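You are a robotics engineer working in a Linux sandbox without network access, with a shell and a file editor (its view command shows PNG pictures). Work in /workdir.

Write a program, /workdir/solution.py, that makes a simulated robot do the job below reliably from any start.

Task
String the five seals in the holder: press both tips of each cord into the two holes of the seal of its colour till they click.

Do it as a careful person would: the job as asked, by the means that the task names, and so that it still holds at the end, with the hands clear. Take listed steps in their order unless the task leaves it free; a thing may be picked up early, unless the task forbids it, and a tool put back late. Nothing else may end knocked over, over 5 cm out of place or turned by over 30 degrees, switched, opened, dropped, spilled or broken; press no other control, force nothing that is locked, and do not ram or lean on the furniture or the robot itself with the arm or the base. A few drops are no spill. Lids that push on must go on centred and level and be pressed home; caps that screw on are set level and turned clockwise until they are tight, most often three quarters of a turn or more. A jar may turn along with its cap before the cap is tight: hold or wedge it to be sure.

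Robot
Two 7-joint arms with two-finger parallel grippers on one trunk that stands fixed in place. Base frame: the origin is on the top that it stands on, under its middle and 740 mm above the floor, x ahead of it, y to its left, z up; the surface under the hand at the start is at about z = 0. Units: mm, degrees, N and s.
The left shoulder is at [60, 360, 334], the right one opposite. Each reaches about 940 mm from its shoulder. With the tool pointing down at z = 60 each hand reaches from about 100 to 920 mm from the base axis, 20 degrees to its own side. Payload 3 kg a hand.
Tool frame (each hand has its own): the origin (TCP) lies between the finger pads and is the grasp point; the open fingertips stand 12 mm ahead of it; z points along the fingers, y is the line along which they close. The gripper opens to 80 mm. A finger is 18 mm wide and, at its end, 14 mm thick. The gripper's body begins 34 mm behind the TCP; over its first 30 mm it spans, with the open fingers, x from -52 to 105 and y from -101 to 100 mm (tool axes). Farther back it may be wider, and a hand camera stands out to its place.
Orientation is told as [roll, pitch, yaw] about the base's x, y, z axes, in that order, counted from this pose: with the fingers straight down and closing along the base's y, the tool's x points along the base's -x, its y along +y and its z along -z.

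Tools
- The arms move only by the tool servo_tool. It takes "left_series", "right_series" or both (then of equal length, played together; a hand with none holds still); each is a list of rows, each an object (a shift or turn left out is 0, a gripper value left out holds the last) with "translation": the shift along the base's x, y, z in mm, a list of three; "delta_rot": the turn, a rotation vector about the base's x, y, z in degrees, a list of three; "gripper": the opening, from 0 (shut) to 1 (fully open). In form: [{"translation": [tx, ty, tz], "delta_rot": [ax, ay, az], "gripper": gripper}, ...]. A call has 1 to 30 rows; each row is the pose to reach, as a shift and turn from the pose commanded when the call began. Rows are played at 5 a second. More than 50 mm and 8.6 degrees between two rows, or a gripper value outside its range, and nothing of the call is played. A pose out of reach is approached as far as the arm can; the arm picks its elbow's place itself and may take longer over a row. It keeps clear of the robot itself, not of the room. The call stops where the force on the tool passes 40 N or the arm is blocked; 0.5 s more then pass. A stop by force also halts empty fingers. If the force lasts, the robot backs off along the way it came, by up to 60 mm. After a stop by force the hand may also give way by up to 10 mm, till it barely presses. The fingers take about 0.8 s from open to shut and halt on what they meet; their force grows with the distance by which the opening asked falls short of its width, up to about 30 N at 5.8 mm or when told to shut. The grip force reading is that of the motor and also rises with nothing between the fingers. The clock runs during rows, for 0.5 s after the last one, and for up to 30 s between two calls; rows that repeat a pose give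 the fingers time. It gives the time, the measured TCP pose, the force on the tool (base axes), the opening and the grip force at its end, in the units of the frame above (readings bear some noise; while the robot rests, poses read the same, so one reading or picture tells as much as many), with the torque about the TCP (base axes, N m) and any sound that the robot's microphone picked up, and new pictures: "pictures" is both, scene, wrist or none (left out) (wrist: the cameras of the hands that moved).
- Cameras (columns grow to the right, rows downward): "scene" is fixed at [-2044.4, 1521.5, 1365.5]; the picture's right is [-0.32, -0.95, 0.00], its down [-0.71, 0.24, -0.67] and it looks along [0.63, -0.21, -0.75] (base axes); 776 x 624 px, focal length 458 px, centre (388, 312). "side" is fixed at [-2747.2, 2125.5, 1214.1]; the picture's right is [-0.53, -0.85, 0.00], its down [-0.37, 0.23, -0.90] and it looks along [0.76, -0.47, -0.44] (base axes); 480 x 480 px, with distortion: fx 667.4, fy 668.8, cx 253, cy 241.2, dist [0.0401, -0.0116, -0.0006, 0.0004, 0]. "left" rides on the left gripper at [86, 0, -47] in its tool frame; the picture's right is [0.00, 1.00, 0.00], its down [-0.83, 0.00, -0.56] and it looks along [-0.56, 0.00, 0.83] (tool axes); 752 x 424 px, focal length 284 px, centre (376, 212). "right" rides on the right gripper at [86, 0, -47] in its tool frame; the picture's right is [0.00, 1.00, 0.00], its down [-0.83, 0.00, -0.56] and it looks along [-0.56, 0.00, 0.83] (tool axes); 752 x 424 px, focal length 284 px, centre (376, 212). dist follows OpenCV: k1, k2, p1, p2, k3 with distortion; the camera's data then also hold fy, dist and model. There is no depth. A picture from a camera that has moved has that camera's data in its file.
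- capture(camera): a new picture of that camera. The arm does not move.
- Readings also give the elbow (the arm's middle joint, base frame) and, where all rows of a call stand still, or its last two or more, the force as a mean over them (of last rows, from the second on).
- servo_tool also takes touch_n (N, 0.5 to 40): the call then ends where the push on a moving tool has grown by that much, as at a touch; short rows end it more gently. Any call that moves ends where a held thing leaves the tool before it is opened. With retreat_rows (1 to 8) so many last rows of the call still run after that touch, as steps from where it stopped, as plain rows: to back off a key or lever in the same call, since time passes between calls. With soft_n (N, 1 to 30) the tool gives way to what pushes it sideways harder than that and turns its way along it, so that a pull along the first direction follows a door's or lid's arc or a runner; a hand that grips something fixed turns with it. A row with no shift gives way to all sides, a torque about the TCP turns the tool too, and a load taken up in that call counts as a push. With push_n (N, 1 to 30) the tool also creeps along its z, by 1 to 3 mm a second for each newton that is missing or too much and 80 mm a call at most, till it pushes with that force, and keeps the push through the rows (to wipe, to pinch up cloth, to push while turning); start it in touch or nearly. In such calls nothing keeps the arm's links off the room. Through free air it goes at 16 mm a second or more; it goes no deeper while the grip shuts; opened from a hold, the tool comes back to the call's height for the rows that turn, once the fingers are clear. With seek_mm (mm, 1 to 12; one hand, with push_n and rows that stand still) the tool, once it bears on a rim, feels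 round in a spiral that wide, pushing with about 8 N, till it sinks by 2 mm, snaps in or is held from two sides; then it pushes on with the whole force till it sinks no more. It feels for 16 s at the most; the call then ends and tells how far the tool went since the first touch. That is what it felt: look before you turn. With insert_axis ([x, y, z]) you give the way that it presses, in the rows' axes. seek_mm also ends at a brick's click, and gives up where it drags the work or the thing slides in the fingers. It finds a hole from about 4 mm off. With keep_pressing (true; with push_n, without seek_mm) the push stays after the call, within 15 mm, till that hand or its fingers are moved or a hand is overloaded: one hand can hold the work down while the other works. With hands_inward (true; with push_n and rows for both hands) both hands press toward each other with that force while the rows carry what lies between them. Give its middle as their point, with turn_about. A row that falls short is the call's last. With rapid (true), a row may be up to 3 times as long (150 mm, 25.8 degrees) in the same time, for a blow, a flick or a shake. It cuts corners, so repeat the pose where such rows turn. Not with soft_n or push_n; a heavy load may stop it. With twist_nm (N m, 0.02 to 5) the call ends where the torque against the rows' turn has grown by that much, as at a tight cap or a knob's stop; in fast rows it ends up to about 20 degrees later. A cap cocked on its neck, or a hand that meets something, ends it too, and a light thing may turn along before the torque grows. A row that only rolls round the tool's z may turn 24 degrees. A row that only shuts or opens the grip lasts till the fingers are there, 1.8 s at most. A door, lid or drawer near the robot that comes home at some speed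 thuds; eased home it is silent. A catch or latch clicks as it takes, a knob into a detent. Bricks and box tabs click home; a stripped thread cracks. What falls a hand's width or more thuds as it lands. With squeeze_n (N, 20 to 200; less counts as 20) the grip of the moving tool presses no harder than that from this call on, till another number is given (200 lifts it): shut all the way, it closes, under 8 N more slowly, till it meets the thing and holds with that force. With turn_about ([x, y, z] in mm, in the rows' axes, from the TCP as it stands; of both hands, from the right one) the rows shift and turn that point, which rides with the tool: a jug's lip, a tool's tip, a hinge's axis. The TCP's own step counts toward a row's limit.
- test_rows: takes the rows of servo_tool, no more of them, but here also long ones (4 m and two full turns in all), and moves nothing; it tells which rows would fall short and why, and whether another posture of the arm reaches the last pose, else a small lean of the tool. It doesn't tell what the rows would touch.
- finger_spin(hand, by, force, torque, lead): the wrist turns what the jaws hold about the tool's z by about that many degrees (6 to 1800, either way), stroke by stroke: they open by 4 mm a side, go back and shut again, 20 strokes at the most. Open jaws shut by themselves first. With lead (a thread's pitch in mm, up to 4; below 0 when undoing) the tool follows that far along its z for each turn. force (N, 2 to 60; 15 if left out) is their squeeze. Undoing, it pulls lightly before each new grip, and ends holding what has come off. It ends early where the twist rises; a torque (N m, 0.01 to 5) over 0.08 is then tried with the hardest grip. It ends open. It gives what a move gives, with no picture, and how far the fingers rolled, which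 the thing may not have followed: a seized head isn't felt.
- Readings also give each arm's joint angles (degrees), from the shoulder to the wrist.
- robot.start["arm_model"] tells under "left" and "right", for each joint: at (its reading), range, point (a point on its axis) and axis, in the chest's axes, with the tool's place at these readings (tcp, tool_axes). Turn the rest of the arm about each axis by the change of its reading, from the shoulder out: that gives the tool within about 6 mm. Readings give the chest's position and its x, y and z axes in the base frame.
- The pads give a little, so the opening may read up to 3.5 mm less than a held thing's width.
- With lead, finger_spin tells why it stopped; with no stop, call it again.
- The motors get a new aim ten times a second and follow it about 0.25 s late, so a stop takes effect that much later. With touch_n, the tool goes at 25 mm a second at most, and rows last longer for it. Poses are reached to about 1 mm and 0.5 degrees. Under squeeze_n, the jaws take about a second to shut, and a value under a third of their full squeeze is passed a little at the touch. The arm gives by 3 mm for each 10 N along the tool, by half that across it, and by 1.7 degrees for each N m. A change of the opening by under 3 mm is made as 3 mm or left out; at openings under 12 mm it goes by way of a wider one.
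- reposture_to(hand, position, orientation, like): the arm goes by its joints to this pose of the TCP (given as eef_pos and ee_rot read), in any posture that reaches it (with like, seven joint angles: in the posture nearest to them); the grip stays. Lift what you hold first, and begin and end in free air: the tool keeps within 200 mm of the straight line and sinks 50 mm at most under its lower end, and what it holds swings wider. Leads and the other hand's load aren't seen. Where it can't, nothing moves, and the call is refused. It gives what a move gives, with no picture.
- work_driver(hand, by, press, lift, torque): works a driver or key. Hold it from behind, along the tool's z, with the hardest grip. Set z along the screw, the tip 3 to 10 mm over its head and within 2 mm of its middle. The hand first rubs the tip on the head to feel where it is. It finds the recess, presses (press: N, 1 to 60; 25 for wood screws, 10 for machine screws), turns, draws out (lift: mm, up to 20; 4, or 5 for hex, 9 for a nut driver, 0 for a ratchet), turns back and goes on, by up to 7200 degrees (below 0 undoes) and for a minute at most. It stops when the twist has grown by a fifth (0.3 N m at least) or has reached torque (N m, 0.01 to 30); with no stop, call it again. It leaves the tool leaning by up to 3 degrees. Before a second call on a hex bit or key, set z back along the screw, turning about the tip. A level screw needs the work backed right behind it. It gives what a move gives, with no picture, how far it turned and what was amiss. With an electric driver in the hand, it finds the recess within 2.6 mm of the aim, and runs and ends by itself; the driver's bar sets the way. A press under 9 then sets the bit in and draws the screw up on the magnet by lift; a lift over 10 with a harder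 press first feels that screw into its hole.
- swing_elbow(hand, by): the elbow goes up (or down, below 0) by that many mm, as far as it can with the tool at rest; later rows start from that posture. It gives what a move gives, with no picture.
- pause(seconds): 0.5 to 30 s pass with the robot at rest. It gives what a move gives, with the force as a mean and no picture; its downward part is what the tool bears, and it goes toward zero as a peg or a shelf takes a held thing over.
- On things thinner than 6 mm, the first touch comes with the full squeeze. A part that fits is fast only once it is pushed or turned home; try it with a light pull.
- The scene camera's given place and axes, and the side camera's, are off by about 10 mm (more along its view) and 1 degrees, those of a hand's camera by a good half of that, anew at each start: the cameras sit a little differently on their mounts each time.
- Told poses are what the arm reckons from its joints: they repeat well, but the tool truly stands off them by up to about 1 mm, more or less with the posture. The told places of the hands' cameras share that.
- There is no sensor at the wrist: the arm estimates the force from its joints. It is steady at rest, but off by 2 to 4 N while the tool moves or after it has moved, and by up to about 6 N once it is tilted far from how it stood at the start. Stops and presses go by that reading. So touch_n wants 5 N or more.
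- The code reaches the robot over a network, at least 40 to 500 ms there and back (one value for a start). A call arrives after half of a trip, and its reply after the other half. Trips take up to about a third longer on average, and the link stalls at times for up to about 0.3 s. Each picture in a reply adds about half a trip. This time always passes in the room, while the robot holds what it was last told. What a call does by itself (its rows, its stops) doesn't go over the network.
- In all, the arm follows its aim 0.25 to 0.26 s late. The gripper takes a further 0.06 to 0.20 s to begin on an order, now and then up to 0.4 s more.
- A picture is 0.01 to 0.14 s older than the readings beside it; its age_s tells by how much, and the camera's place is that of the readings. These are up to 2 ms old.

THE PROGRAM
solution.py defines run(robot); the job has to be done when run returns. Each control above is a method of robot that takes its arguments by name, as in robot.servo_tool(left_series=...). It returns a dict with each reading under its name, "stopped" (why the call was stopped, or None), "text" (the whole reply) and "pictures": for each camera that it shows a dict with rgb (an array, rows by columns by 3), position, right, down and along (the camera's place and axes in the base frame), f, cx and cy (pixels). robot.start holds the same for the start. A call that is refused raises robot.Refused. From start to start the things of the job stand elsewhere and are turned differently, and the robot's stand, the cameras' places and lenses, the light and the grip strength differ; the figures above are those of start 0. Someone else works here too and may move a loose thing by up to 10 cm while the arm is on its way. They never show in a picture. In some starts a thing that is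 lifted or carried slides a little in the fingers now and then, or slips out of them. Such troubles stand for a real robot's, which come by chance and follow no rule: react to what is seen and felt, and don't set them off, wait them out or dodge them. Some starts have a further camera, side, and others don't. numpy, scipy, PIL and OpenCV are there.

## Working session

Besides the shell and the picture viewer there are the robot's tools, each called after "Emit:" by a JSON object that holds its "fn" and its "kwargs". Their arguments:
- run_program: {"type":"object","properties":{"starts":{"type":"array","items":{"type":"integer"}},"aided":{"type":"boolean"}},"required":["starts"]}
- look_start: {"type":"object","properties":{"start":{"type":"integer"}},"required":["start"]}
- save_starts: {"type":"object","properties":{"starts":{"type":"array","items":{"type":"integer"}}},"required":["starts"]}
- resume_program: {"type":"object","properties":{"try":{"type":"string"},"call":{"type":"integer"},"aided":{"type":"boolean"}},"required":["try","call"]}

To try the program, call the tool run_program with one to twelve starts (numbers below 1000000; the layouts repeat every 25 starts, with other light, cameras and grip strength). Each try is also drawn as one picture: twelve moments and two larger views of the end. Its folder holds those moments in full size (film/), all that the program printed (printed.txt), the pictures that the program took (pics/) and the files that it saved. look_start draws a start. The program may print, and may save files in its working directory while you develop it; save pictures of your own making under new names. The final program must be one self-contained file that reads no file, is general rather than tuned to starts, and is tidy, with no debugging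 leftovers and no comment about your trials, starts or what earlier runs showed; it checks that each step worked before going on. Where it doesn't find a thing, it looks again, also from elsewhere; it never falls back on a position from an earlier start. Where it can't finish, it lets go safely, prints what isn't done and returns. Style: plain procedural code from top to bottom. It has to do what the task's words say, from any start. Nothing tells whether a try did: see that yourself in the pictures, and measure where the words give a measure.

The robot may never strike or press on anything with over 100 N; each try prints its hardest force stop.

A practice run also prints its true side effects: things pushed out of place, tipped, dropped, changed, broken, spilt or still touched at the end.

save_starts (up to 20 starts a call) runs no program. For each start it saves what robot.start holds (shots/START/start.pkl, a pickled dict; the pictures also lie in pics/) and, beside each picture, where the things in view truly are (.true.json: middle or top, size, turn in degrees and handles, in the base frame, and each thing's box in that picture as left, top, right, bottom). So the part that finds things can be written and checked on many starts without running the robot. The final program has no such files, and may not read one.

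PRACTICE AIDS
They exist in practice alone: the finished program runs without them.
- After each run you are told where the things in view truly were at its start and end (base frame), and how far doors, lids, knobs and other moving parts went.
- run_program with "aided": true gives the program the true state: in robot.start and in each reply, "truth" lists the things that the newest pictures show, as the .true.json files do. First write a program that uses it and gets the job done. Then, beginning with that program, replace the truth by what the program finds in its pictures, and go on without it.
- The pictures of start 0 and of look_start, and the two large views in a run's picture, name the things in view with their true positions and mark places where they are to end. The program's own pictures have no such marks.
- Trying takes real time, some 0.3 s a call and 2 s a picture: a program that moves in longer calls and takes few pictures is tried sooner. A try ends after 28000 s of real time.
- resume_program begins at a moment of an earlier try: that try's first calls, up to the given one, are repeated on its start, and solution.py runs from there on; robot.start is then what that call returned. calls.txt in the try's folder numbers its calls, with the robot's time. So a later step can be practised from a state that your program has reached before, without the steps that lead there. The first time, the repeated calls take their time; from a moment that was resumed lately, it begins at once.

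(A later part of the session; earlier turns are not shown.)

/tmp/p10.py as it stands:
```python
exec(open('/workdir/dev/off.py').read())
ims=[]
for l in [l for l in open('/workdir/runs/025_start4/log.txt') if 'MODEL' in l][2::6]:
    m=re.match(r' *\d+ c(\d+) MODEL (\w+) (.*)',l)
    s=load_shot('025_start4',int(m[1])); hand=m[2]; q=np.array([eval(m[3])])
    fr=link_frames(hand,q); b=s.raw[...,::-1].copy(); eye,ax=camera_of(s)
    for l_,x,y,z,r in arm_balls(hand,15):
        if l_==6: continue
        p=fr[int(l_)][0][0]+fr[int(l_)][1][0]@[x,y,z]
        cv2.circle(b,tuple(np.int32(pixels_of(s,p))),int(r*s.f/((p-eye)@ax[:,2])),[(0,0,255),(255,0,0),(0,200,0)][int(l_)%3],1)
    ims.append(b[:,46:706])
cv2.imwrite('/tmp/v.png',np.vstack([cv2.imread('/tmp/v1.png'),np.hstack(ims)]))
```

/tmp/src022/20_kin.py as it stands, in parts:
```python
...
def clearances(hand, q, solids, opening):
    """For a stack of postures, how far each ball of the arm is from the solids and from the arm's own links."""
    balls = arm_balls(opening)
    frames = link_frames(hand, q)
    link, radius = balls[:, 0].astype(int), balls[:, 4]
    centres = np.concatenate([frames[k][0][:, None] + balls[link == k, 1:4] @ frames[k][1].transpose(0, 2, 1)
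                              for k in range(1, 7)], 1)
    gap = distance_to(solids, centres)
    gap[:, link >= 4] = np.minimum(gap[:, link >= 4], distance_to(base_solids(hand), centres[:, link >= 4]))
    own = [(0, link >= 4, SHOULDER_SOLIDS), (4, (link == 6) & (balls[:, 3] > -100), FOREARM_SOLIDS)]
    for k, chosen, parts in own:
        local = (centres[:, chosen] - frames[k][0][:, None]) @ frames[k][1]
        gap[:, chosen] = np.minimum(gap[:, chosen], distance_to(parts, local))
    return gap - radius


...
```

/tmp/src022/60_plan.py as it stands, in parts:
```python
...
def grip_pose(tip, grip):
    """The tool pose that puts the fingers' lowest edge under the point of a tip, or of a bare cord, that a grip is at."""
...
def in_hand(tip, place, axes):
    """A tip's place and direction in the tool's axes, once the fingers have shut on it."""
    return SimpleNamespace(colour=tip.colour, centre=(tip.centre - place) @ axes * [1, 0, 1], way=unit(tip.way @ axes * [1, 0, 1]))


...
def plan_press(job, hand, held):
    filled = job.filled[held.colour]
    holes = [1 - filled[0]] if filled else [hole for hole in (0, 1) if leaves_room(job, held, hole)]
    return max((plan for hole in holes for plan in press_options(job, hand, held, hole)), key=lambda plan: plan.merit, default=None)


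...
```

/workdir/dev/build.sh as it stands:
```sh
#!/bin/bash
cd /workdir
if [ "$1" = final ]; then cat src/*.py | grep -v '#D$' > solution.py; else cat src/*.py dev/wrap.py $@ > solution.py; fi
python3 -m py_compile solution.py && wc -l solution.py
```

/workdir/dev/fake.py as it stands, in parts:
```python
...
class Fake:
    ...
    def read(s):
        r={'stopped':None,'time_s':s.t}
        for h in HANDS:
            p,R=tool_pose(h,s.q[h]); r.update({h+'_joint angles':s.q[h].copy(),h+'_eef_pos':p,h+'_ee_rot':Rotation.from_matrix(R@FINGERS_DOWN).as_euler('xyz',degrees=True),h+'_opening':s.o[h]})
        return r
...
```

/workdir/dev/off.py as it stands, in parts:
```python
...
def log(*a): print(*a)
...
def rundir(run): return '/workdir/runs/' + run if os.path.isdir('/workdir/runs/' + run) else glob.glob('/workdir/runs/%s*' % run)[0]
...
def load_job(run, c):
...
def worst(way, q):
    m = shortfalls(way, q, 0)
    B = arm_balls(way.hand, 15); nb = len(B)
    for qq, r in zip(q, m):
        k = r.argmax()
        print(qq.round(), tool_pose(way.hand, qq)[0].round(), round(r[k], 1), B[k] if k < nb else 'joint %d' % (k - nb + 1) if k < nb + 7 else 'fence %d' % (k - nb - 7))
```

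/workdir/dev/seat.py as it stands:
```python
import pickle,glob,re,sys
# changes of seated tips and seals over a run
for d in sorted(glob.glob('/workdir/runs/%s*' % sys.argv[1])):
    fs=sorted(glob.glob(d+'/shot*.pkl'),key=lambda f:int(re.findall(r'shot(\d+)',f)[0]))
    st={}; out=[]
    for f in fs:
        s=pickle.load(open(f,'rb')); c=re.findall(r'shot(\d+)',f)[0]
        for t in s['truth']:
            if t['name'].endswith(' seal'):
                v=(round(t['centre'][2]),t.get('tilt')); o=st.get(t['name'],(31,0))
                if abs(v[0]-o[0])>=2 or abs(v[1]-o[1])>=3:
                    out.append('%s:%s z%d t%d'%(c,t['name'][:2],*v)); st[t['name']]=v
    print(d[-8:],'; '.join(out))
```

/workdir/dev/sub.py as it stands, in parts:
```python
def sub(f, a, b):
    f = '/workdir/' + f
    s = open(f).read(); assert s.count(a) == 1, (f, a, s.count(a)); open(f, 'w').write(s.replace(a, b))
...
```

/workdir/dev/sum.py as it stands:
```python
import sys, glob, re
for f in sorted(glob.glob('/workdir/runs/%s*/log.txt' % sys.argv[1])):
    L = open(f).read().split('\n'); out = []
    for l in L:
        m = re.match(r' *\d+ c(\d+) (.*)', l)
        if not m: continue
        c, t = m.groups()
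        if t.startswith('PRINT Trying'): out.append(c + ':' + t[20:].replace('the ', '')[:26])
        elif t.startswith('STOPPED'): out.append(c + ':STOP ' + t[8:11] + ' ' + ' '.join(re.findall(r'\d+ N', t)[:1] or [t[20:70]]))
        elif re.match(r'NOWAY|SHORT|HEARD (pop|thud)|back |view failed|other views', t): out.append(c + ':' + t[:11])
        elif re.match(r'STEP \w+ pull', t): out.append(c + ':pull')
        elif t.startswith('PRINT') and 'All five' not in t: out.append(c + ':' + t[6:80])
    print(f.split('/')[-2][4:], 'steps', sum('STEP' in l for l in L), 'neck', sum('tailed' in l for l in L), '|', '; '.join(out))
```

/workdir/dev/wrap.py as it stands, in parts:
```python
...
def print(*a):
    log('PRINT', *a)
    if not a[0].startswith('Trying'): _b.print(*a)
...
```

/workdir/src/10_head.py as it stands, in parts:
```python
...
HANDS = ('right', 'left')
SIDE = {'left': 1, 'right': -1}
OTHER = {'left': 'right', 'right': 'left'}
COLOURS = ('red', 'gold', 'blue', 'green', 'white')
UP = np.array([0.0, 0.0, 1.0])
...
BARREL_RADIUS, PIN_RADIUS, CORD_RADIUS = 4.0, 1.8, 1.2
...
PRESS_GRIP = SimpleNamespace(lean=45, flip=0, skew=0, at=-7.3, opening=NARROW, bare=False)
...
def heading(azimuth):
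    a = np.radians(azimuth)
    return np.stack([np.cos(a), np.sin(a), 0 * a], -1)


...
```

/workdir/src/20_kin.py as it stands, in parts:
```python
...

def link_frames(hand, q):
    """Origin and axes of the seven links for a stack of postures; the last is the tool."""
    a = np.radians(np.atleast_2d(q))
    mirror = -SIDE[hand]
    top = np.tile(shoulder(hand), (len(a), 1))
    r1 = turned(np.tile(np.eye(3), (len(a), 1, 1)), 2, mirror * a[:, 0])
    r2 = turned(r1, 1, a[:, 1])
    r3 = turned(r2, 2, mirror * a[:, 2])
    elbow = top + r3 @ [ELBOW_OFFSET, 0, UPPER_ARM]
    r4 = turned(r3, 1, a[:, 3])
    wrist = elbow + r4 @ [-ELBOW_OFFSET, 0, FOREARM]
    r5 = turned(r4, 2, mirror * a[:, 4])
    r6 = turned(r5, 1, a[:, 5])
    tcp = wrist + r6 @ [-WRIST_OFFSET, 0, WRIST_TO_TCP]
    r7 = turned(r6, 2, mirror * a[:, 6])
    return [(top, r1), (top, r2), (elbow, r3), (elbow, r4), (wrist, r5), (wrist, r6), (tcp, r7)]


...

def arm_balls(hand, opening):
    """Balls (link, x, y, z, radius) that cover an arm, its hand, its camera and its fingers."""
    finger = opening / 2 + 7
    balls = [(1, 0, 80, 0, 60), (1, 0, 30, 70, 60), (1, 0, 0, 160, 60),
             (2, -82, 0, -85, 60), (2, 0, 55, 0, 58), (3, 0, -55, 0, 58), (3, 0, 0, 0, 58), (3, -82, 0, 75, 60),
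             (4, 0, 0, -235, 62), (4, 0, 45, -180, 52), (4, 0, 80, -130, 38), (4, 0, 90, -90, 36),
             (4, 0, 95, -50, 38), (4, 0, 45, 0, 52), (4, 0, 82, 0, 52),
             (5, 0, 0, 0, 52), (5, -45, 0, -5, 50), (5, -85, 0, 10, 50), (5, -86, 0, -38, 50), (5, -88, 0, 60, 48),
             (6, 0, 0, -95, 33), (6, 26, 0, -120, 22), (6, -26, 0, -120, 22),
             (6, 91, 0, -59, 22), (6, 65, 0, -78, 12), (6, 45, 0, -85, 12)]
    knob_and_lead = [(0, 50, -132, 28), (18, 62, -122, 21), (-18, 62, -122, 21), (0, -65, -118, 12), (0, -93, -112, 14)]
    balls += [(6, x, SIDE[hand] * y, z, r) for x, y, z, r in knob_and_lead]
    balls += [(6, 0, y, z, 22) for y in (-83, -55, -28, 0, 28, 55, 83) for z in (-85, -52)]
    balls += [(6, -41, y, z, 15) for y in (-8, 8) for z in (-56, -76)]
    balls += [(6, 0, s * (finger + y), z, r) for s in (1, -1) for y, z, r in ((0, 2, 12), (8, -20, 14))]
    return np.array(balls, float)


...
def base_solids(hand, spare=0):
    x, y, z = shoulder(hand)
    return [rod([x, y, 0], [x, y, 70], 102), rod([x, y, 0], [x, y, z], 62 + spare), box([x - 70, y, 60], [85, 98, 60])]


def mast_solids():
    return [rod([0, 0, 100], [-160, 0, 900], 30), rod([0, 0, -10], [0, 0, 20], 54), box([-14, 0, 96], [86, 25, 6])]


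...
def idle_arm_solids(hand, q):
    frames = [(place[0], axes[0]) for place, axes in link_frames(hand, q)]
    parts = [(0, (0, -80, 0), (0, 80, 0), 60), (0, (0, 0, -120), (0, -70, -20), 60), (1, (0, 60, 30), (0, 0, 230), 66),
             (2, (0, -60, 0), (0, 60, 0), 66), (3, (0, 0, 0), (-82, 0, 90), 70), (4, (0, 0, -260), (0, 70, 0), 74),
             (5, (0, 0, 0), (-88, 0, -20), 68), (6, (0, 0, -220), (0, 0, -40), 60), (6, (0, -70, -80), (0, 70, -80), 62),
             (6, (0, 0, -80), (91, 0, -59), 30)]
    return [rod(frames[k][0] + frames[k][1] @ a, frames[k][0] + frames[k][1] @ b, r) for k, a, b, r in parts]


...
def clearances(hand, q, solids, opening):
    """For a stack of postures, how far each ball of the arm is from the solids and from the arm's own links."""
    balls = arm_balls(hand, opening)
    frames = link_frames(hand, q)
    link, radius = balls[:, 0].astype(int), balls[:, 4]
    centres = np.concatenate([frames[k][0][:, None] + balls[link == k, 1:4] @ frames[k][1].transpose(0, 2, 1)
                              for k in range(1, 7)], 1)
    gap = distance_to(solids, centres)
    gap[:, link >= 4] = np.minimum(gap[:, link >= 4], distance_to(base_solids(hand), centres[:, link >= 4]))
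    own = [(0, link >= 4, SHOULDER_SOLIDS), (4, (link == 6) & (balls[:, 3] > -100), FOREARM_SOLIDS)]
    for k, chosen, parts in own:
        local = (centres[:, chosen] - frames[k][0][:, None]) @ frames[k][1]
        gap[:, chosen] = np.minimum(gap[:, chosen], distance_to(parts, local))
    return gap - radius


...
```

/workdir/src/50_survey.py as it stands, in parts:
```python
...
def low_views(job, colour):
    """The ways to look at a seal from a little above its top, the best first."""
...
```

View /tmp/v.png

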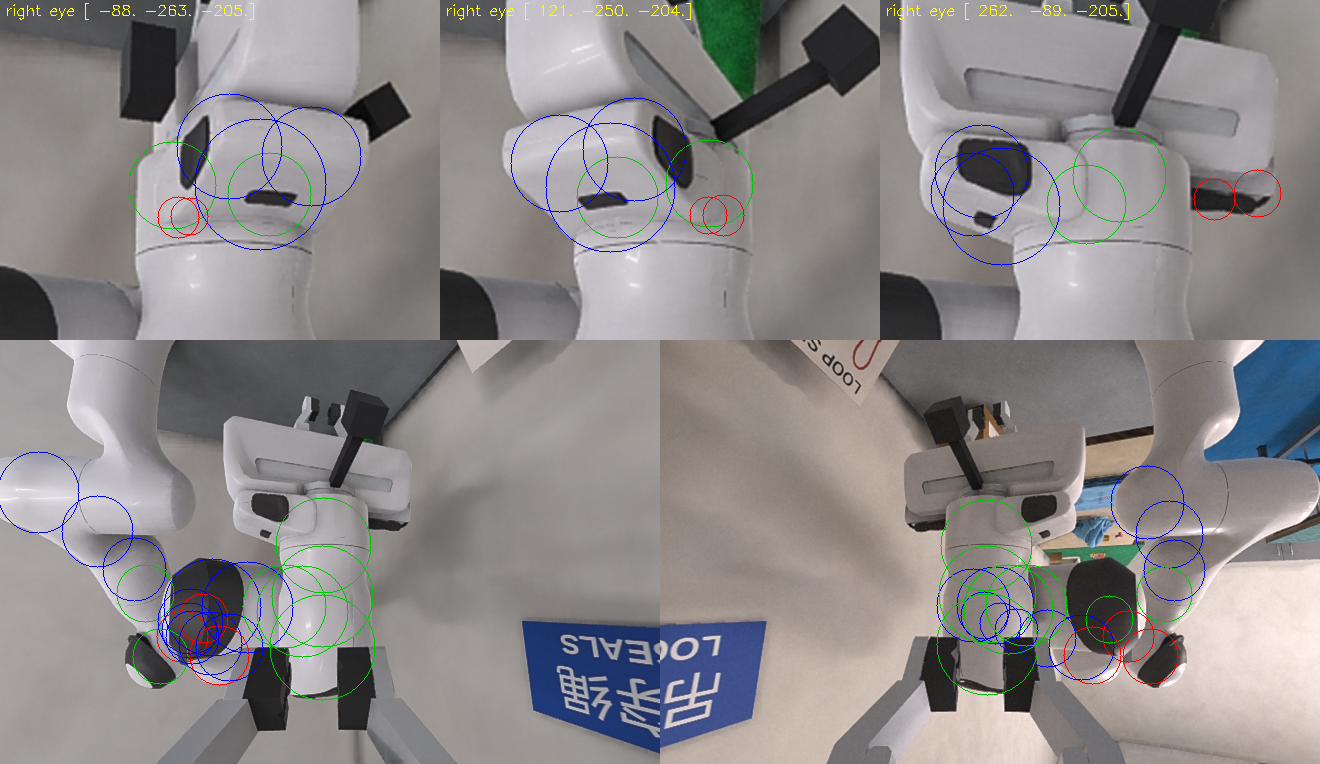

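```bash
cd /workdir && cat > /tmp/e.py <<'E'
exec(open('/workdir/dev/sub.py').read())
f='src/20_kin.py'
sub(f,'def arm_balls(hand, opening):','''def body_frames(hand, q):
    """The links' frames to hang an arm's shape on: the left arm is the mirror image of the right one."""
    return [(place, axes * [1, -SIDE[hand], 1]) for place, axes in link_frames(hand, q)]


def arm_balls(opening):''')
sub(f,'''    knob_and_lead = [(0, 50, -132, 28), (18, 62, -122, 21), (-18, 62, -122, 21), (0, -65, -118, 12), (0, -93, -112, 14)]
    balls += [(6, x, SIDE[hand] * y, z, r) for x, y, z, r in knob_and_lead]
''','')
sub(f,'''             (6, 0, 0, -95, 33),''','''             (6, 0, -50, -132, 28), (6, 18, -62, -122, 22), (6, -18, -62, -122, 22), (6, 0, 65, -118, 12), (6, 0, 93, -112, 14),
             (6, 0, 0, -95, 33),''')
sub(f,'''balls = arm_balls(hand, opening)
    frames = link_frames(hand, q)''','''balls = arm_balls(opening)
    frames = body_frames(hand, q)''')
sub(f,'''    frames = [(place[0], axes[0]) for place, axes in link_frames(hand, q)]''','''    frames = [(place[0], axes[0]) for place, axes in body_frames(hand, q)]''')
sub('dev/off.py','B = arm_balls(way.hand, 15)','B = arm_balls(15)')
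E
python3 /tmp/e.py; sed -i 's/link_frames/body_frames/; s/arm_balls(hand,15)/arm_balls(15)/; s/if l_==6: continue/pass/' /tmp/p10.py; sed -i "s/np.vstack(\[cv2.imread('\/tmp\/v1.png'),np.hstack(ims)\])/np.hstack(ims)/" /tmp/p10.py; python3 /tmp/p10.py
cat > /tmp/p11.py <<'E'
exec(open('/workdir/dev/off.py').read())
B=arm_balls(15)
seen=set()
for f in sorted(glob.glob('/workdir/runs/0[12]*/log.txt')):
    if int(f.split('/')[-2][:3])<17: continue
    for l in open(f):
        m=re.search(r'REFUSED reposture_to (.*?) (left|right) (\[.*?\]) (\[.*?\])',l)
        if m:
            a,b=np.array(eval(m[3])),np.array(eval(m[4]))
            key=(f,tuple((b//25)))
            if key in seen: continue
            seen.add(key)
            q=np.linspace(a,b,12); g=clearances(m[2],q,mast_solids()+base_solids(OTHER[m[2]]),15)
            i,k=np.unravel_index(g.argmin(),g.shape)
            print(f.split('/')[-2][1:],m[2][0],b.astype(int).tolist(),i,round(g.min()),B[k,:4].astype(int).tolist())
E
python3 /tmp/p11.py | tail -70
```

```text
22_start127 r [44, -33, 12, 165, -114, -15, -105] 0 48 [4, 0, 90, -90]
22_start127 r [29, 0, 55, 169, 79, 4, -65] 9 32 [6, 0, 83, -52]
22_start130 r [65, -27, -10, 165, -106, -11, 48] 6 46 [6, 0, 93, -112]
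22_start130 r [110, 12, -59, 160, -120, -13, -142] 9 23 [6, 91, 0, -59]
22_start131 r [85, -23, -43, 168, 91, -13, -154] 0 61 [6, 0, 0, -95]
22_start135 r [70, 11, -15, 152, -131, -15, 36] 2 14 [6, 0, 83, -52]
22_start137 r [71, -17, -18, 160, -96, -19, 42] 0 54 [6, 0, -83, -85]
22_start137 r [66, 7, -20, 161, -138, -11, 25] 1 30 [6, 0, 83, -52]
22_start140 r [36, 23, 6, 148, -155, -26, -163] 9 42 [6, 0, -83, -52]
22_start141 r [79, 12, -27, 152, -128, -15, 47] 4 21 [6, 0, 83, -52]
22_start141 r [38, 3, 3, 164, -133, -13, -104] 4 29 [6, 0, -83, -52]
22_start141 r [36, 22, 7, 150, -154, -25, -163] 8 33 [6, 0, -83, -52]
22_start141 l [82, 22, 8, 132, -61, 57, -31] 11 -29 [4, 0, 82, 0]
22_start143 r [124, -4, -83, 157, 34, 74, -17] 1 51 [6, 0, 83, -52]
22_start145 r [71, -16, -19, 159, -97, -19, 43] 0 53 [6, 0, -83, -85]
22_start146 r [80, -22, -28, 165, -91, -13, 41] 11 40 [4, 0, 95, -50]
22_start146 r [80, 12, -30, 159, -149, -12, 20] 11 33 [6, 0, 83, -52]
22_start147 r [54, -27, 12, 169, -81, 0, 86] 11 28 [6, 0, 93, -112]
22_start147 r [65, -18, -11, 157, -112, -18, 50] 0 53 [6, 0, -83, -85]
22_start147 r [65, 6, -19, 161, -138, -11, 30] 0 27 [6, 0, 83, -52]
23_start150 r [40, 1, 47, 169, 82, 2, -71] 6 24 [6, 0, 83, -52]
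23_start150 r [92, -16, -44, 161, -106, -24, 18] 9 31 [4, 0, 90, -90]
23_start153 r [76, -19, -16, 159, -101, -9, 56] 8 40 [6, 0, 93, -112]
23_start153 r [102, -16, -26, 171, -77, 36, -3] 5 14 [4, 0, 95, -50]
23_start154 l [156, 52, -42, 154, 143, -11, -203] 11 -43 [4, 0, 90, -90]
23_start154 l [154, 42, -45, 160, 128, -11, -185] 11 -28 [4, 0, 80, -130]
23_start154 l [147, 28, -44, 160, 118, -13, -193] 11 -19 [4, 0, 82, 0]
23_start154 l [154, 45, -43, 156, 137, -12, -202] 11 -39 [4, 0, 90, -90]
23_start154 l [149, 29, -44, 162, 129, -14, -199] 11 -5 [4, 0, 82, 0]
23_start154 l [146, 26, -55, 159, 20, -21, -190] 11 -24 [4, 0, 82, 0]
23_start154 l [71, -19, -9, 159, -94, -4, 48] 10 48 [6, 0, 93, -112]
23_start157 r [60, 3, -15, 163, -120, -9, -98] 7 20 [6, 0, -83, -52]
23_start157 r [36, 23, 8, 148, -155, -26, -160] 9 45 [6, 0, -83, -52]
23_start158 r [70, -16, -8, 151, -127, -14, 48] 3 45 [6, 0, 93, -112]
23_start158 r [49, -1, 39, 168, 86, 3, 91] 11 30 [4, 0, 82, 0]
23_start159 r [73, 10, -16, 152, -130, -12, 22] 7 40 [6, -41, 8, -56]
23_start159 r [70, -22, -14, 161, -103, -10, 53] 0 53 [6, 0, -83, -85]
23_start159 r [51, 14, 36, 150, 127, -15, -73] 0 26 [4, 0, 82, 0]
23_start161 r [82, -20, -23, 160, -96, -8, 59] 11 44 [6, 0, 83, -52]
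23_start161 r [102, -18, -25, 171, -78, 35, 26] 7 21 [4, 0, 95, -50]
23_start164 l [-25, 38, 86, 166, -76, 39, -47] 11 -21 [4, 0, 95, -50]
23_start164 l [-21, 22, 76, 167, -72, 19, -57] 11 -24 [4, 0, 95, -50]
23_start164 l [-20, 22, 71, 168, -79, 21, -52] 11 -30 [4, 0, 95, -50]
23_start164 l [1, 9, 54, 167, -91, 8, -40] 11 -3 [4, 0, 95, -50]
23_start164 l [-17, 23, 74, 166, -76, 28, -50] 11 -20 [4, 0, 95, -50]
23_start164 l [-4, 16, 60, 166, -84, 17, -44] 11 -10 [4, 0, 95, -50]
23_start164 l [-21, 25, 72, 164, -81, 24, -32] 11 -9 [4, 0, 95, -50]
23_start164 l [-1, 4, 72, 165, -69, 29, -33] 8 -13 [4, 0, 95, -50]
23_start164 l [41, -16, 49, 145, -29, 54, -63] 11 -33 [4, 0, 82, 0]
23_start164 l [38, -11, 51, 145, -33, 49, -63] 11 -26 [4, 0, 82, 0]
23_start164 l [42, -17, 47, 144, -25, 58, -65] 11 -34 [4, 0, 82, 0]
23_start164 l [39, -12, 50, 145, -31, 51, -64] 11 -28 [4, 0, 82, 0]
23_start164 l [78, -26, -10, 167, -64, 6, -116] 0 7 [4, 0, 95, -50]
23_start164 l [103, -2, -61, 161, -118, -10, 6] 9 20 [4, 0, 95, -50]
23_start164 l [132, 20, -73, 158, -125, -11, 17] 2 26 [4, 0, 90, -90]
23_start167 r [82, -23, -28, 165, -90, -12, 43] 11 41 [4, 0, 95, -50]
23_start169 r [48, -29, 11, 163, -115, -12, -107] 8 42 [6, 0, -83, -85]
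23_start169 r [77, 14, -19, 148, -139, -17, 32] 5 40 [6, -41, 8, -56]
23_start169 r [75, -12, -11, 147, -124, -14, -121] 6 35 [6, 0, -83, -85]
23_start173 r [90, -12, -31, 150, -119, -17, 43] 2 50 [6, 0, 93, -112]
23_start173 l [57, -28, 36, 168, 68, 1, -66] 11 7 [4, 0, 82, 0]
23_start173 l [119, 5, -24, 169, 117, -11, -103] 11 28 [6, 91, 0, -59]
23_start173 l [150, 30, -38, 159, 135, -18, -178] 11 -42 [4, 0, 82, 0]
23_start173 l [132, 17, -28, 164, 124, -14, -138] 11 -10 [4, 0, 82, 0]
23_start173 l [82, 3, -14, 170, 68, 29, -129] 0 26 [4, 0, 82, 0]
23_start173 l [143, 26, -33, 161, 129, -16, -201] 11 -34 [4, 0, 82, 0]
23_start173 l [132, 20, -27, 164, 117, -13, -196] 11 -21 [4, 0, 82, 0]
23_start173 l [150, 29, -34, 158, 135, -22, -201] 11 -54 [4, 0, 82, 0]
23_start173 l [90, 0, -17, 169, 65, 17, -203] 0 -8 [4, 0, 82, 0]
23_start173 l [141, 23, -30, 161, 133, -15, -205] 11 -36 [4, 0, 82, 0]
```

View /tmp/v.png

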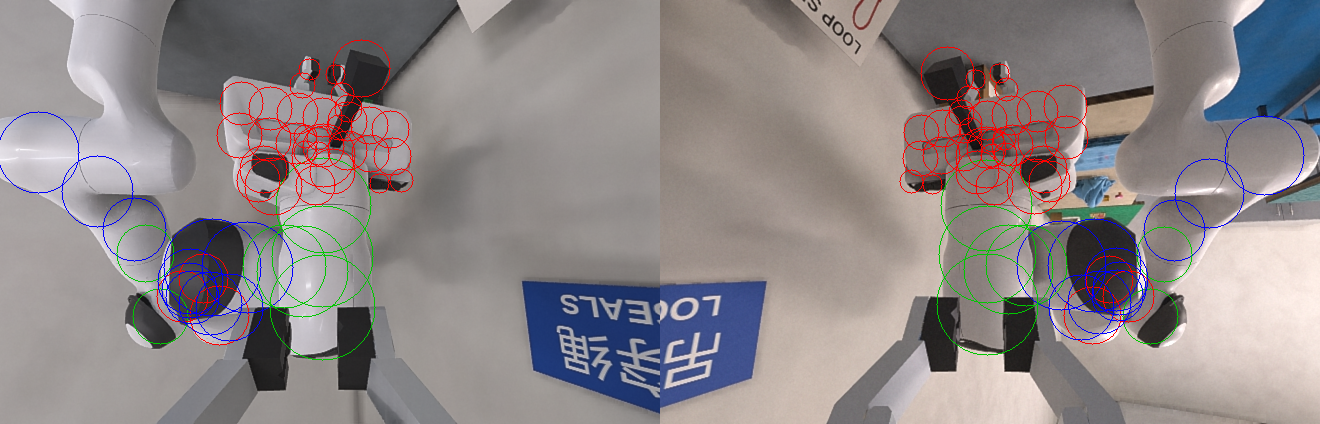

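```bash
cd /workdir && nproc && cat > /tmp/p12.py <<'E'
exec(open('/workdir/dev/off.py').read())
def log(*a): pass
d=sys.argv[1]
first=min(map(num,glob.glob(rundir(d)+'/job*.pkl')))
job=load_job(d,first); out=[]
for c in COLOURS:
    tip = SimpleNamespace(colour=c, centre=BARREL_RADIUS * UP, way=heading(0))
    held = in_hand(tip, *grip_pose(tip, PRESS_GRIP))
    for o in COLOURS: job.filled[o]=[0,1] if o!=c else []
    s=c[:2]+':'
    for n in range(2):
        P=[p for p in (plan_press(job,h,held) for h in HANDS) if p]
        s+='/'.join('%s%d'%(p.hand[0],p.merit) for p in P) or 'NONE'
        if not P: break
        job.filled[c].append(max(P,key=lambda p:p.merit+8*(p.hand=='right')).hole); s+=','
    s+='v%d'%len(low_views(job,c)); out.append(s)
print(int(d.split('start')[1])%25,' '.join(out))
E
(ls runs | grep '^02[23]_'; echo 021_start24; ls runs | grep 'start24$' | tail -1) | sort -u | while read d; do [ -d runs/$d ] && echo $d; done | OMP_NUM_THREADS=1 xargs -P 4 -n 1 python3 /tmp/p12.py | sort -n
```

```text
2
0 re:r45/l45,r44/l44,v31 go:r32/l28,r32/l33,v20 bl:r25/l25,r23/l16,v25 gr:r29/l28,r32/l32,v24 wh:r47/l46,r47/l46,v18
1 re:r43/l41,r44/l41,v29 go:r33/l33,r35/l35,v58 bl:r34/l33,r35/l34,v57 gr:r34/l33,r35/l35,v50 wh:r44/l38,r44/l29,v40
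2 re:r39/l24,r36/l20,v14 go:r33/l33,r35/l35,v41 bl:r34/l33,r33/l32,v37 gr:r34/l33,r35/l35,v47 wh:r44/l38,r44/l29,v40
3 re:r39/l33,r34/l35,v11 go:r33/l34,r33/l34,v18 bl:r33/l33,r35/l35,v35 gr:r34/l33,r33/l33,v40 wh:r47/l46,r47/l46,v46
4 re:r46/l48,r46/l46,v50 go:r33/l34,r35/l35,v60 bl:r34/l33,r35/l34,v68 gr:r34/l33,r35/l35,v52 wh:r46/l46,r45/l45,v47
5 re:r45/l45,r44/l44,v44 go:r33/l34,r35/l35,v38 bl:r33/l33,r34/l35,v40 gr:r24/l28,r29/l28,v24 wh:r28/l14,r34/l42,v11
6 re:r46/l48,r46/l46,v18 go:r32/l33,r33/l34,v26 bl:r33/l33,r33/l32,v32 gr:r32/l32,r33/l34,v20 wh:r46/l46,r44/l45,v29
7 re:r37/l24,r27/l20,v13 go:r25/l25,r23/l14,v30 bl:r23/l25,r29/l30,v17 gr:r33/l32,r35/l33,v19 wh:r44/l38,r44/l30,v27
8 re:r16/l19,r15/l17,v8 go:r13/l18,r12/l18,v12 bl:r25/l25,r23/l16,v25 gr:r24/l25,r22/l14,v20 wh:r44/l45,r47/l46,v22
9 re:r45/l45,r44/l44,v38 go:r33/l34,r35/l35,v44 bl:r33/l33,r35/l35,v53 gr:r34/l33,r35/l35,v54 wh:r47/l46,r47/l46,v44
10 re:r45/l45,r44/l44,v34 go:r32/l32,r34/l33,v20 bl:r32/l25,r32/l16,v25 gr:r34/l33,r35/l34,v28 wh:r48/l46,r47/l46,v28
11 re:r37/l19,r33/l17,v9 go:r31/l32,r32/l33,v14 bl:r33/l33,r35/l35,v33 gr:r33/l33,r35/l34,v34 wh:r47/l46,r47/l46,v36
12 re:r45/l45,r44/l44,v34 go:r33/l34,r35/l35,v38 bl:r33/l33,r35/l35,v47 gr:r34/l33,r35/l35,v45 wh:r47/l46,r47/l46,v44
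13 re:r45/l45,r44/l44,v44 go:r33/l34,r35/l35,v50 bl:r33/l33,r31/l31,v45 gr:r34/l33,r35/l35,v32 wh:r40/l45,r41/l43,v16
14 re:r47/l46,r46/l46,v53 go:r33/l33,r35/l35,v70 bl:r34/l33,r35/l34,v57 gr:r34/l33,r35/l35,v50 wh:r44/l38,r44/l29,v40
15 re:r45/l45,r44/l44,v44 go:r33/l34,r35/l35,v46 bl:r33/l33,r33/l33,v45 gr:r34/l33,r35/l35,v30 wh:r45/l46,r47/l46,v23
16 re:r47/l46,r46/l46,v53 go:r33/l33,r35/l35,v62 bl:r34/l33,r35/l35,v37 gr:r34/l33,r35/l35,v22 wh:r44/l38,r44/l29,v15
17 re:r45/l45,r44/l44,v44 go:r33/l34,r35/l35,v52 bl:r33/l33,r35/l35,v63 gr:r34/l33,r35/l34,v48 wh:r40/l44,r37/l42,v26
18 re:r45/l45,r44/l44,v44 go:r33/l34,r35/l35,v48 bl:r33/l33,r35/l35,v53 gr:r34/l33,r33/l33,v40 wh:r47/l46,r47/l46,v28
19 re:r45/l45,r44/l44,v39 go:r33/l34,r35/l35,v37 bl:r33/l33,r35/l35,v46 gr:r34/l33,r35/l35,v50 wh:r47/l46,r47/l46,v48
20 re:r45/l45,r44/l45,v42 go:r33/l34,r35/l35,v37 bl:r33/l33,r34/l35,v39 gr:r34/l33,r34/l35,v36 wh:r47/l46,r47/l46,v31
21 re:r45/l45,r44/l44,v37 go:r33/l34,r35/l35,v48 bl:r33/l33,r35/l35,v65 gr:r34/l33,r35/l35,v60 wh:r47/l46,r47/l46,v50
22 re:r45/l45,r44/l44,v21 go:r32/l34,r33/l33,v20 bl:r32/l32,r32/l32,v29 gr:r23/l25,r22/l14,v20 wh:r16/l14,r16/l12,v11
23 re:r35/l44,r18/l44,v41 go:r33/l34,r35/l35,v36 bl:r33/l34,r34/l35,v29 gr:r27/l25,r33/l33,v37 wh:r25/l38,r22/l31,v13
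24 re:r45/l45,r44/l44,v38 go:r32/l34,r34/l37,v32 bl:r33/l33,r34/l35,v32 gr:r31/l30,r33/l32,v22 wh:r16/l14,r20/l16,v11
```

```bash
cd /workdir && cat dev/exp5.py; cat > dev/exp9.py <<'E'
# every press stops short of the click, so that the tail press and its way out are tried
_bear_down, _sinks_in = bear_down, sinks_in
def sinks_in(job, mouth):
    job.short = mouth[2] - 4.2
    try: return _sinks_in(job, mouth)
    finally: job.short = None
def bear_down(job, force, floor, step=1.5):
    if getattr(job, 'short', None): floor = np.append(floor[:2], max(floor[2], job.short))
    return _bear_down(job, force, floor, step)
E
dev/build.sh dev/exp9.py
```

```text
_bear, _play, _enter = bear_down, play, enter_hole
_S.fake = False; _S.faked = set()
def enter_hole(job, plan):
    on = int(abs(job.robot.start['pictures']['scene']['position'][0]) * 10) % 3 == 0
    c = job.held.colour; n = len(job.filled[c])
    _S.fake = on and c not in _S.faked and (job.dice.random() < (0.7 if n else 0.25) or (c == 'gold' and n == 1))
    if _S.fake: _S.faked.add(c); log('PRINT FAKE', c, n)
    try: _enter(job, plan)
    finally: _S.fake = False
def bear_down(job, force, floor, step=1.5):
    if _S.fake and force > 22:
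        job.clicked = True
        return
    return _bear(job, force, floor, step)
def play(job, hand, rows, **o):
    if _S.fake and len(rows) == 3 and rows[2].get('translation') == [0, 0, 2]: rows = rows[2:]
    return _play(job, hand, rows, **o)
1920 solution.py
```

Emit:
{"fn": "run_program", "kwargs": {"starts": [174,183,188,189,179,198,197,182], "aided": true}}

```text
start 174: the program ran to its end; ended at 2306 s after 1614 calls; force stops 1, the hardest at 44 N; side effects: none; picture: runs/026_start174/film.png
truly, at the start (base frame, mm): seal chart middle [419.0, -86.0, 89.0], turned -99.0 degrees; box of seals middle [516.0, 600.0, 50.0], turned -85.0 degrees; white seal middle [271.0, -130.0, 31.0], turned -90.0 degrees; green seal middle [271.0, -50.0, 31.0], turned -90.0 degrees; green cord cone middle [556.0, -470.0, 84.0], turned -90.0 degrees; red seal middle [271.0, 190.0, 31.0], turned -90.0 degrees; gold seal middle [271.0, 110.0, 31.0], turned -90.0 degrees
truly, at the end (base frame, mm): red cord middle [237.0, 193.0, 63.0]; red cord tip middle [271.0, 179.0, 60.0], turned -162.0 degrees; red cord tip middle [271.0, 200.0, 60.0], turned -35.0 degrees; gold cord middle [256.0, 67.0, 80.0]; gold cord tip middle [271.0, 121.0, 60.0], turned 108.0 degrees; gold cord tip middle [271.0, 100.0, 60.0], turned -25.0 degrees; blue cord middle [239.0, 44.0, 62.0]; blue cord tip middle [271.0, 41.0, 61.0], turned -72.0 degrees; blue cord tip middle [271.0, 20.0, 61.0], turned -110.0 degrees; green cord middle [255.0, -28.0, 48.0]; green cord tip middle [271.0, -40.0, 60.0], turned -9.0 degrees; green cord tip middle [271.0, -61.0, 60.0], turned -102.0 degrees; white cord middle [247.0, -115.0, 63.0]; white cord tip middle [271.0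, -140.0, 60.0], turned 72.0 degrees; white cord tip middle [270.0, -119.0, 61.0], turned -4.0 degrees; green cord cone middle [556.0, -470.0, 84.0], turned -90.0 degrees
All five seals are strung.

start 183: the program ran to its end; ended at 1506 s after 1279 calls; force stops 0; side effects: none; picture: runs/026_start183/film.png
truly, at the start (base frame, mm): seal chart middle [408.0, 84.0, 89.0], turned -93.0 degrees; box of seals middle [516.0, 600.0, 50.0], turned -85.0 degrees; red seal middle [271.0, 190.0, 31.0], turned -90.0 degrees; gold seal middle [271.0, 110.0, 31.0], turned -90.0 degrees; green seal middle [271.0, -50.0, 31.0], turned -90.0 degrees; white seal middle [271.0, -130.0, 31.0], turned -90.0 degrees; blue seal middle [271.0, 30.0, 31.0], turned -90.0 degrees
truly, at the end (base frame, mm): red cord middle [260.0, 222.0, 60.0]; red cord tip middle [271.0, 200.0, 60.0], turned -156.0 degrees; red cord tip middle [271.0, 179.0, 60.0], turned -154.0 degrees; gold cord middle [277.0, 106.0, 62.0]; gold cord tip middle [271.0, 120.0, 61.0], turned 26.0 degrees; gold cord tip middle [271.0, 99.0, 60.0], turned 107.0 degrees; blue cord middle [248.0, 45.0, 64.0]; blue cord tip middle [271.0, 19.0, 60.0], turned -64.0 degrees; blue cord tip middle [271.0, 40.0, 60.0], turned 33.0 degrees; green cord middle [248.0, -64.0, 62.0]; green cord tip middle [271.0, -39.0, 60.0], turned 56.0 degrees; green cord tip middle [271.0, -60.0, 60.0], turned 10.0 degrees; white cord middle [256.0, -107.0, 50.0]; white cord tip middle [271.0, -120.0, 60.0], turned 108.0 degrees; white cord tip middle [271.0, -141.0, 59.0], turned 25.0 degrees; green cord cone middle [556.0, -470.0, 84.0], turned -90.0 degrees
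All five seals are strung.

start 188: the program ran to its end; ended at 2600 s after 1718 calls; force stops 0; side effects: seal white tipped; picture: runs/026_start188/film.png
truly, at the start (base frame, mm): seal chart middle [481.0, 14.0, 89.0], turned -114.0 degrees; box of seals middle [516.0, 600.0, 50.0], turned -85.0 degrees; white seal middle [271.0, -130.0, 31.0], turned -90.0 degrees; green seal middle [271.0, -50.0, 31.0], turned -90.0 degrees; blue seal middle [271.0, 30.0, 31.0], turned -90.0 degrees; green cord cone middle [556.0, -470.0, 84.0], turned -90.0 degrees
truly, at the end (base frame, mm): red cord middle [263.0, 218.0, 58.0]; red cord tip middle [271.0, 180.0, 61.0], turned 73.0 degrees; red cord tip middle [271.0, 200.0, 60.0], turned -112.0 degrees; gold cord middle [280.0, 145.0, 63.0]; gold cord tip middle [271.0, 100.0, 60.0], turned -111.0 degrees; gold cord tip middle [271.0, 121.0, 60.0], turned 119.0 degrees; blue cord middle [277.0, 69.0, 72.0]; blue cord tip middle [271.0, 19.0, 60.0], turned -161.0 degrees; blue cord tip middle [271.0, 40.0, 60.0], turned 164.0 degrees; green cord middle [241.0, -41.0, 60.0]; green cord tip middle [271.0, -40.0, 60.0], turned -77.0 degrees; green cord tip middle [271.0, -61.0, 61.0], turned -76.0 degrees; white cord middle [256.0, -70.0, 57.0]; white cord tip middle [224.0, -88.0, 45.0], turned -94.0 degrees; white cord tip middle [231.0, -93.0, 26.0], turned -60.0 degrees; green cord cone middle [556.0, -470.0, 84.0], turned -90.0 degrees
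Not done: 2 white tip(s) not in the seal.

start 189: the program ran to its end; ended at 1420 s after 1168 calls; force stops 0; side effects: none; picture: runs/026_start189/film.png
truly, at the start (base frame, mm): red cord middle [113.0, -181.0, 2.0]; red cord tip middle [178.0, -152.0, 4.0], turned -82.0 degrees; red cord tip middle [184.0, -191.0, 4.0], turned -82.0 degrees; gold cord middle [131.0, 181.0, 2.0]; gold cord tip middle [200.0, 163.0, 4.0], turned -121.0 degrees; gold cord tip middle [180.0, 130.0, 4.0], turned -121.0 degrees; blue cord middle [43.0, -219.0, 2.0]; blue cord tip middle [111.0, -192.0, 4.0], turned -87.0 degrees; blue cord tip middle [111.0, -234.0, 4.0], turned -87.0 degrees; green cord middle [120.0, 31.0, 2.0]; green cord tip middle [188.0, 51.0, 4.0], turned -90.0 degrees; green cord tip middle [189.0, 12.0, 4.0], turned -90.0 degrees; white cord middle [122.0, -66.0, 2.0]; white cord tip middle [188.0, -40.0, 4.0], turned -84.0 degrees; white cord tip middle [192.0, -79.0, 4.0], turned -84.0 degrees; seal chart middle [537.0, -71.0, 89.0], turned -92.0 degrees
truly, at the end (base frame, mm): red cord middle [249.0, 116.0, 63.0]; red cord tip middle [271.0, 79.0, 60.0], turned 116.0 degrees; red cord tip middle [271.0, 100.0, 60.0], turned 28.0 degrees; gold cord middle [260.0, 43.0, 69.0]; gold cord tip middle [271.0, 20.0, 61.0], turned 72.0 degrees; gold cord tip middle [271.0, -1.0, 61.0], turned 27.0 degrees; blue cord middle [244.0, -64.0, 59.0]; blue cord tip middle [271.0, -60.0, 61.0], turned -35.0 degrees; blue cord tip middle [271.0, -80.0, 60.0], turned 153.0 degrees; green cord middle [243.0, -143.0, 57.0]; green cord tip middle [271.0, -140.0, 60.0], turned -73.0 degrees; green cord tip middle [271.0, -161.0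, 60.0], turned -162.0 degrees; white cord middle [293.0, -207.0, 65.0]; white cord tip middle [271.0, -240.0, 60.0], turned 71.0 degrees; white cord tip middle [271.0, -219.0, 61.0], turned -153.0 degrees; green cord cone middle [556.0, -570.0, 84.0], turned -90.0 degrees
All five seals are strung.

start 179: the program ran to its end; ended at 2378 s after 1512 calls; force stops 0; side effects: none; picture: runs/026_start179/film.png
truly, at the start (base frame, mm): seal chart middle [532.0, 30.0, 89.0], turned -95.0 degrees; white seal middle [271.0, -180.0, 31.0], turned -90.0 degrees; green cord cone middle [556.0, -520.0, 84.0], turned -90.0 degrees; red seal middle [271.0, 140.0, 31.0], turned -90.0 degrees; green seal middle [271.0, -100.0, 31.0], turned -90.0 degrees; blue seal middle [271.0, -20.0, 31.0], turned -90.0 degrees; white cord cone middle [506.0, -640.0, 84.0], turned -90.0 degrees
truly, at the end (base frame, mm): red cord middle [239.0, 137.0, 62.0]; red cord tip middle [271.0, 129.0, 60.0], turned 157.0 degrees; red cord tip middle [271.0, 150.0, 61.0], turned 17.0 degrees; gold cord middle [261.0, 62.0, 53.0]; gold cord tip middle [271.0, 71.0, 60.0], turned 28.0 degrees; gold cord tip middle [271.0, 50.0, 60.0], turned 119.0 degrees; blue cord middle [274.0, -12.0, 67.0]; blue cord tip middle [271.0, -31.0, 60.0], turned 32.0 degrees; blue cord tip middle [271.0, -10.0, 59.0], turned 4.0 degrees; green cord middle [244.0, -104.0, 61.0]; green cord tip middle [271.0, -110.0, 60.0], turned -72.0 degrees; green cord tip middle [271.0, -89.0, 60.0], turned 165.0 degrees; white cord middle [236.0, -178.0, 64.0]; white cord tip middle [271.0, -191.0, 60.0], turned -107.0 degrees; white cord tip middle [271.0, -170.0, 60.0], turned 72.0 degrees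; green cord cone middle [556.0, -520.0, 84.0], turned -90.0 degrees
All five seals are strung.

start 198: the program ran to its end; ended at 1984 s after 1314 calls; force stops 0; side effects: none; picture: runs/026_start198/film.png
truly, at the start (base frame, mm): seal chart middle [452.0, 47.0, 89.0], turned -116.0 degrees; box of seals middle [516.0, 650.0, 50.0], turned -85.0 degrees; green seal middle [271.0, 0.0, 31.0], turned -90.0 degrees; blue seal middle [271.0, 80.0, 31.0], turned -90.0 degrees; white seal middle [271.0, -80.0, 31.0], turned -90.0 degrees; gold seal middle [271.0, 160.0, 31.0], turned -90.0 degrees; red seal middle [271.0, 240.0, 31.0], turned -90.0 degrees
truly, at the end (base frame, mm): red cord middle [259.0, 202.0, 49.0]; red cord tip middle [241.0, 166.0, 4.0], turned 22.0 degrees; red cord tip middle [271.0, 230.0, 60.0], turned 100.0 degrees; gold cord middle [256.0, 128.0, 62.0]; gold cord tip middle [271.0, 170.0, 60.0], turned -118.0 degrees; blue cord middle [249.0, 112.0, 60.0]; blue cord tip middle [271.0, 90.0, 60.0], turned 152.0 degrees; green cord middle [238.0, 15.0, 60.0]; green cord tip middle [270.0, 10.0, 60.0], turned -162.0 degrees; green cord tip middle [271.0, -10.0, 61.0], turned 130.0 degrees; white cord middle [290.0, -109.0, 64.0]; white cord tip middle [271.0, -70.0, 60.0], turned 8.0 degrees; white cord tip middle [271.0, -91.0, 60.0], turned -78.0 degrees; white cord cone middle [506.0, -540.0, 84.0], turned -90.0 degrees; green cord cone middle [556.0, -420.0, 84.0], turned -90.0 degrees; box of seals middle [516.0, 650.0, 50.0], turned -85.0 degrees
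Not done: 1 red tip(s) not in the seal.

start 197: the program ran to its end; ended at 1987 s after 1380 calls; force stops 1, the hardest at 56 N; side effects: none; picture: runs/026_start197/film.png
truly, at the start (base frame, mm): seal chart middle [429.0, 34.0, 89.0], turned -104.0 degrees; white seal middle [271.0, -130.0, 31.0], turned -90.0 degrees; red seal middle [271.0, 190.0, 31.0], turned -90.0 degrees; green seal middle [271.0, -50.0, 31.0], turned -90.0 degrees; box of seals middle [516.0, 600.0, 50.0], turned -85.0 degrees; blue seal middle [271.0, 30.0, 31.0], turned -90.0 degrees; green cord cone middle [556.0, -470.0, 84.0], turned -90.0 degrees
truly, at the end (base frame, mm): blue cord middle [251.0, 1.0, 67.0]; green cord middle [268.0, 0.0, 83.0]; green cord tip middle [271.0, -40.0, 60.0], turned 64.0 degrees; green cord tip middle [271.0, -60.0, 60.0], turned -125.0 degrees; white cord middle [253.0, -147.0, 61.0]; white cord tip middle [271.0, -119.0, 61.0], turned 67.0 degrees; white cord tip middle [271.0, -140.0, 61.0], turned -72.0 degrees; green cord cone middle [556.0, -470.0, 84.0], turned -90.0 degrees; white cord cone middle [506.0, -590.0, 84.0], turned -90.0 degrees; box of seals middle [516.0, 600.0, 50.0], turned -85.0 degrees
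Not done: 1 gold tip(s) not in the seal.

start 182: the program ran to its end; ended at 1624 s after 1171 calls; force stops 0; side effects: none; picture: runs/026_start182/film.png
truly, at the start (base frame, mm): red cord middle [135.0, -199.0, 2.0]; gold cord middle [59.0, 133.0, 2.0]; blue cord middle [47.0, -195.0, 2.0]; green cord middle [138.0, 62.0, 2.0]; white cord middle [124.0, -95.0, 2.0]; green cord cone middle [556.0, -570.0, 84.0], turned -90.0 degrees; seal chart middle [406.0, 22.0, 89.0], turned -83.0 degrees; white cord cone middle [506.0, -690.0, 84.0], turned -90.0 degrees; blue seal middle [271.0, -70.0, 31.0], turned -90.0 degrees; green seal middle [271.0, -150.0, 31.0], turned -90.0 degrees; gold seal middle [271.0, 10.0, 31.0], turned -90.0 degrees; white seal middle [271.0, -230.0, 31.0], turned -90.0 degrees; red seal middle [271.0, 90.0, 31.0], turned -90.0 degrees
truly, at the end (base frame, mm): red cord middle [267.0, 53.0, 68.0]; red cord tip middle [270.0, 101.0, 60.0], turned -54.0 degrees; red cord tip middle [271.0, 80.0, 60.0], turned -70.0 degrees; gold cord middle [280.0, -16.0, 61.0]; gold cord tip middle [271.0, 20.0, 61.0], turned 108.0 degrees; gold cord tip middle [271.0, -1.0, 61.0], turned -23.0 degrees; blue cord middle [262.0, -69.0, 58.0]; blue cord tip middle [271.0, -80.0, 61.0], turned 155.0 degrees; blue cord tip middle [271.0, -59.0, 61.0], turned 80.0 degrees; green cord middle [249.0, -128.0, 63.0]; green cord tip middle [271.0, -140.0, 60.0], turned 71.0 degrees; green cord tip middle [271.0, -161.0, 60.0], turned 33.0 degrees; white cord middle [237.0, -221.0, 65.0]; white cord tip middle [271.0, -220.0, 61.0], turned -148.0 degrees; white cord tip middle [271.0, -241.0, 60.0], turned -153.0 degrees;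 green cord cone middle [556.0, -570.0, 84.0], turned -90.0 degrees
All five seals are strung.
```

```bash
cd /workdir && python3 dev/sum.py 026 | cut -c1-900 && python3 dev/seat.py 026 | cut -c1-300; grep -h "tailed" runs/026*/log.txt | awk '{print $4}' | sort | uniq -c; grep "passed its limit" runs/026*/log.txt | cut -c10-330
```

```text
start174 steps 36 neck 11 | 582:other views; 1093:other views; 1299:pull; 1347:pull; 1396:pull; 1430:STOP rep 44 N; 1430:arm was stopped on its way; 1442:pull
start179 steps 30 neck 14 | 583:NOWAY right; 583:arm finds no way to its ne; 583:NOWAY right; 715:other views; 730:green tip is not where it ; 746:other views; 764:green tip is not where it ; 1150:HEARD pop; 1321:a blue tip is not home.; 1421:a blue tip is not home.
start182 steps 23 neck 10 | 
start183 steps 23 neck 13 | 1126:a white tip is not home.; 1193:a white tip is not home.
start188 steps 38 neck 7 | 482:other views; 729:other views; 1162:a white tip is not in its ; 1162:a white tip is not in its ; 1175:pull; 1223:pull; 1274:pull; 1299:something lies under finge; 1315:pull; 1339:something lies under finge; 1356:pull; 1382:something lies under finge; 1398:pull; 1424:hand fell short of its aim; 1439:pull; 1463:something lies under finge; 1479:pull; 1529:pull; 1580:pull; 1631:pull; 1668:hand fell short of its aim; 1691:other views; 1708:white tip is not where it ; 1717:Not done: 2 white tip(s) not in the seal.
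start189 steps 25 neck 10 | 645:NOWAY right; 645:arm finds no way to its ne
start197 steps 34 neck 9 | 530:STOP ser 56 N; 1132:HEARD pop; 1180:a gold tip is not in its h; 1245:gold tip cannot be taken a; 1258:gold tip cannot be taken a; 1271:gold tip cannot be taken a; 1276:pull; 1293:gold cord cannot be taken ; 1306:other views; 1309:gold tip cannot be taken a; 1315:pull; 1333:gold cord cannot be taken ; 1338:pull; 1356:gold cord cannot be taken ; 1378:Not done: 1 gold tip(s) not in the seal.
start198 steps 34 neck 8 | 679:NOWAY right; 679:arm finds no way to its ne; 1059:pull; 1076:red cord cannot be taken a; 1081:pull; 1098:red cord cannot be taken a; 1103:pull; 1120:red cord cannot be taken a; 1125:pull; 1142:red cord cannot be taken a; 1147:pull; 1164:red cord cannot be taken a; 1169:pull; 1186:red cord cannot be taken a; 1191:pull; 1208:red cord cannot be taken a; 1213:pull; 1230:red cord cannot be taken a; 1235:pull; 1252:red cord cannot be taken a; 1313:Not done: 1 red tip(s) not in the seal.
start174 1252:wh z32 t4; 1259:wh z31 t0; 1328:wh z31 t3; 1344:wh z31 t0; 1429:wh z32 t4; 1442:wh z31 t0
start179 1337:bl z31 t3; 1357:bl z31 t0
start182 
start183 926:bl z38 t2; 948:bl z31 t1
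start188 922:wh z5 t90; 1202:wh z18 t55; 1220:wh z5 t90; 1252:wh z16 t59; 1271:wh z5 t90; 1557:wh z13 t70; 1577:wh z18 t90; 1628:wh z16 t60; 1659:wh z13 t70; 1680:wh z26 t70
start189 
start197 
start198 
      8 False
     74 True
start174/log.txt:2035 c1430 STOPPED reposture_to stopped (right hand): the force on the tool passed its limit at 44 N (the readings are fro [71.0, 4.7, -7.0, 164.2, -65.2, 27.7, -24.9] [208.2, -100.5, 59.7] [20.0, -12.4, 4.5] [0.01, 0.06, -0.01] m after the stop); the commanded pose is now the measured one
start197/log.txt: 754 c530 STOPPED servo_tool stopped in row 1 (right hand): the force on the tool passed its limit at 56 N (the reading [21.9, 23.8, 38.0, 162.1, 118.0, 32.2, -11.1] [107.3, -73.3, 15.6] [1.4, 1.2, -2.7] [0.12, 0.16, 0.31] s are from after the stop); the commanded pose is now the measured one
```

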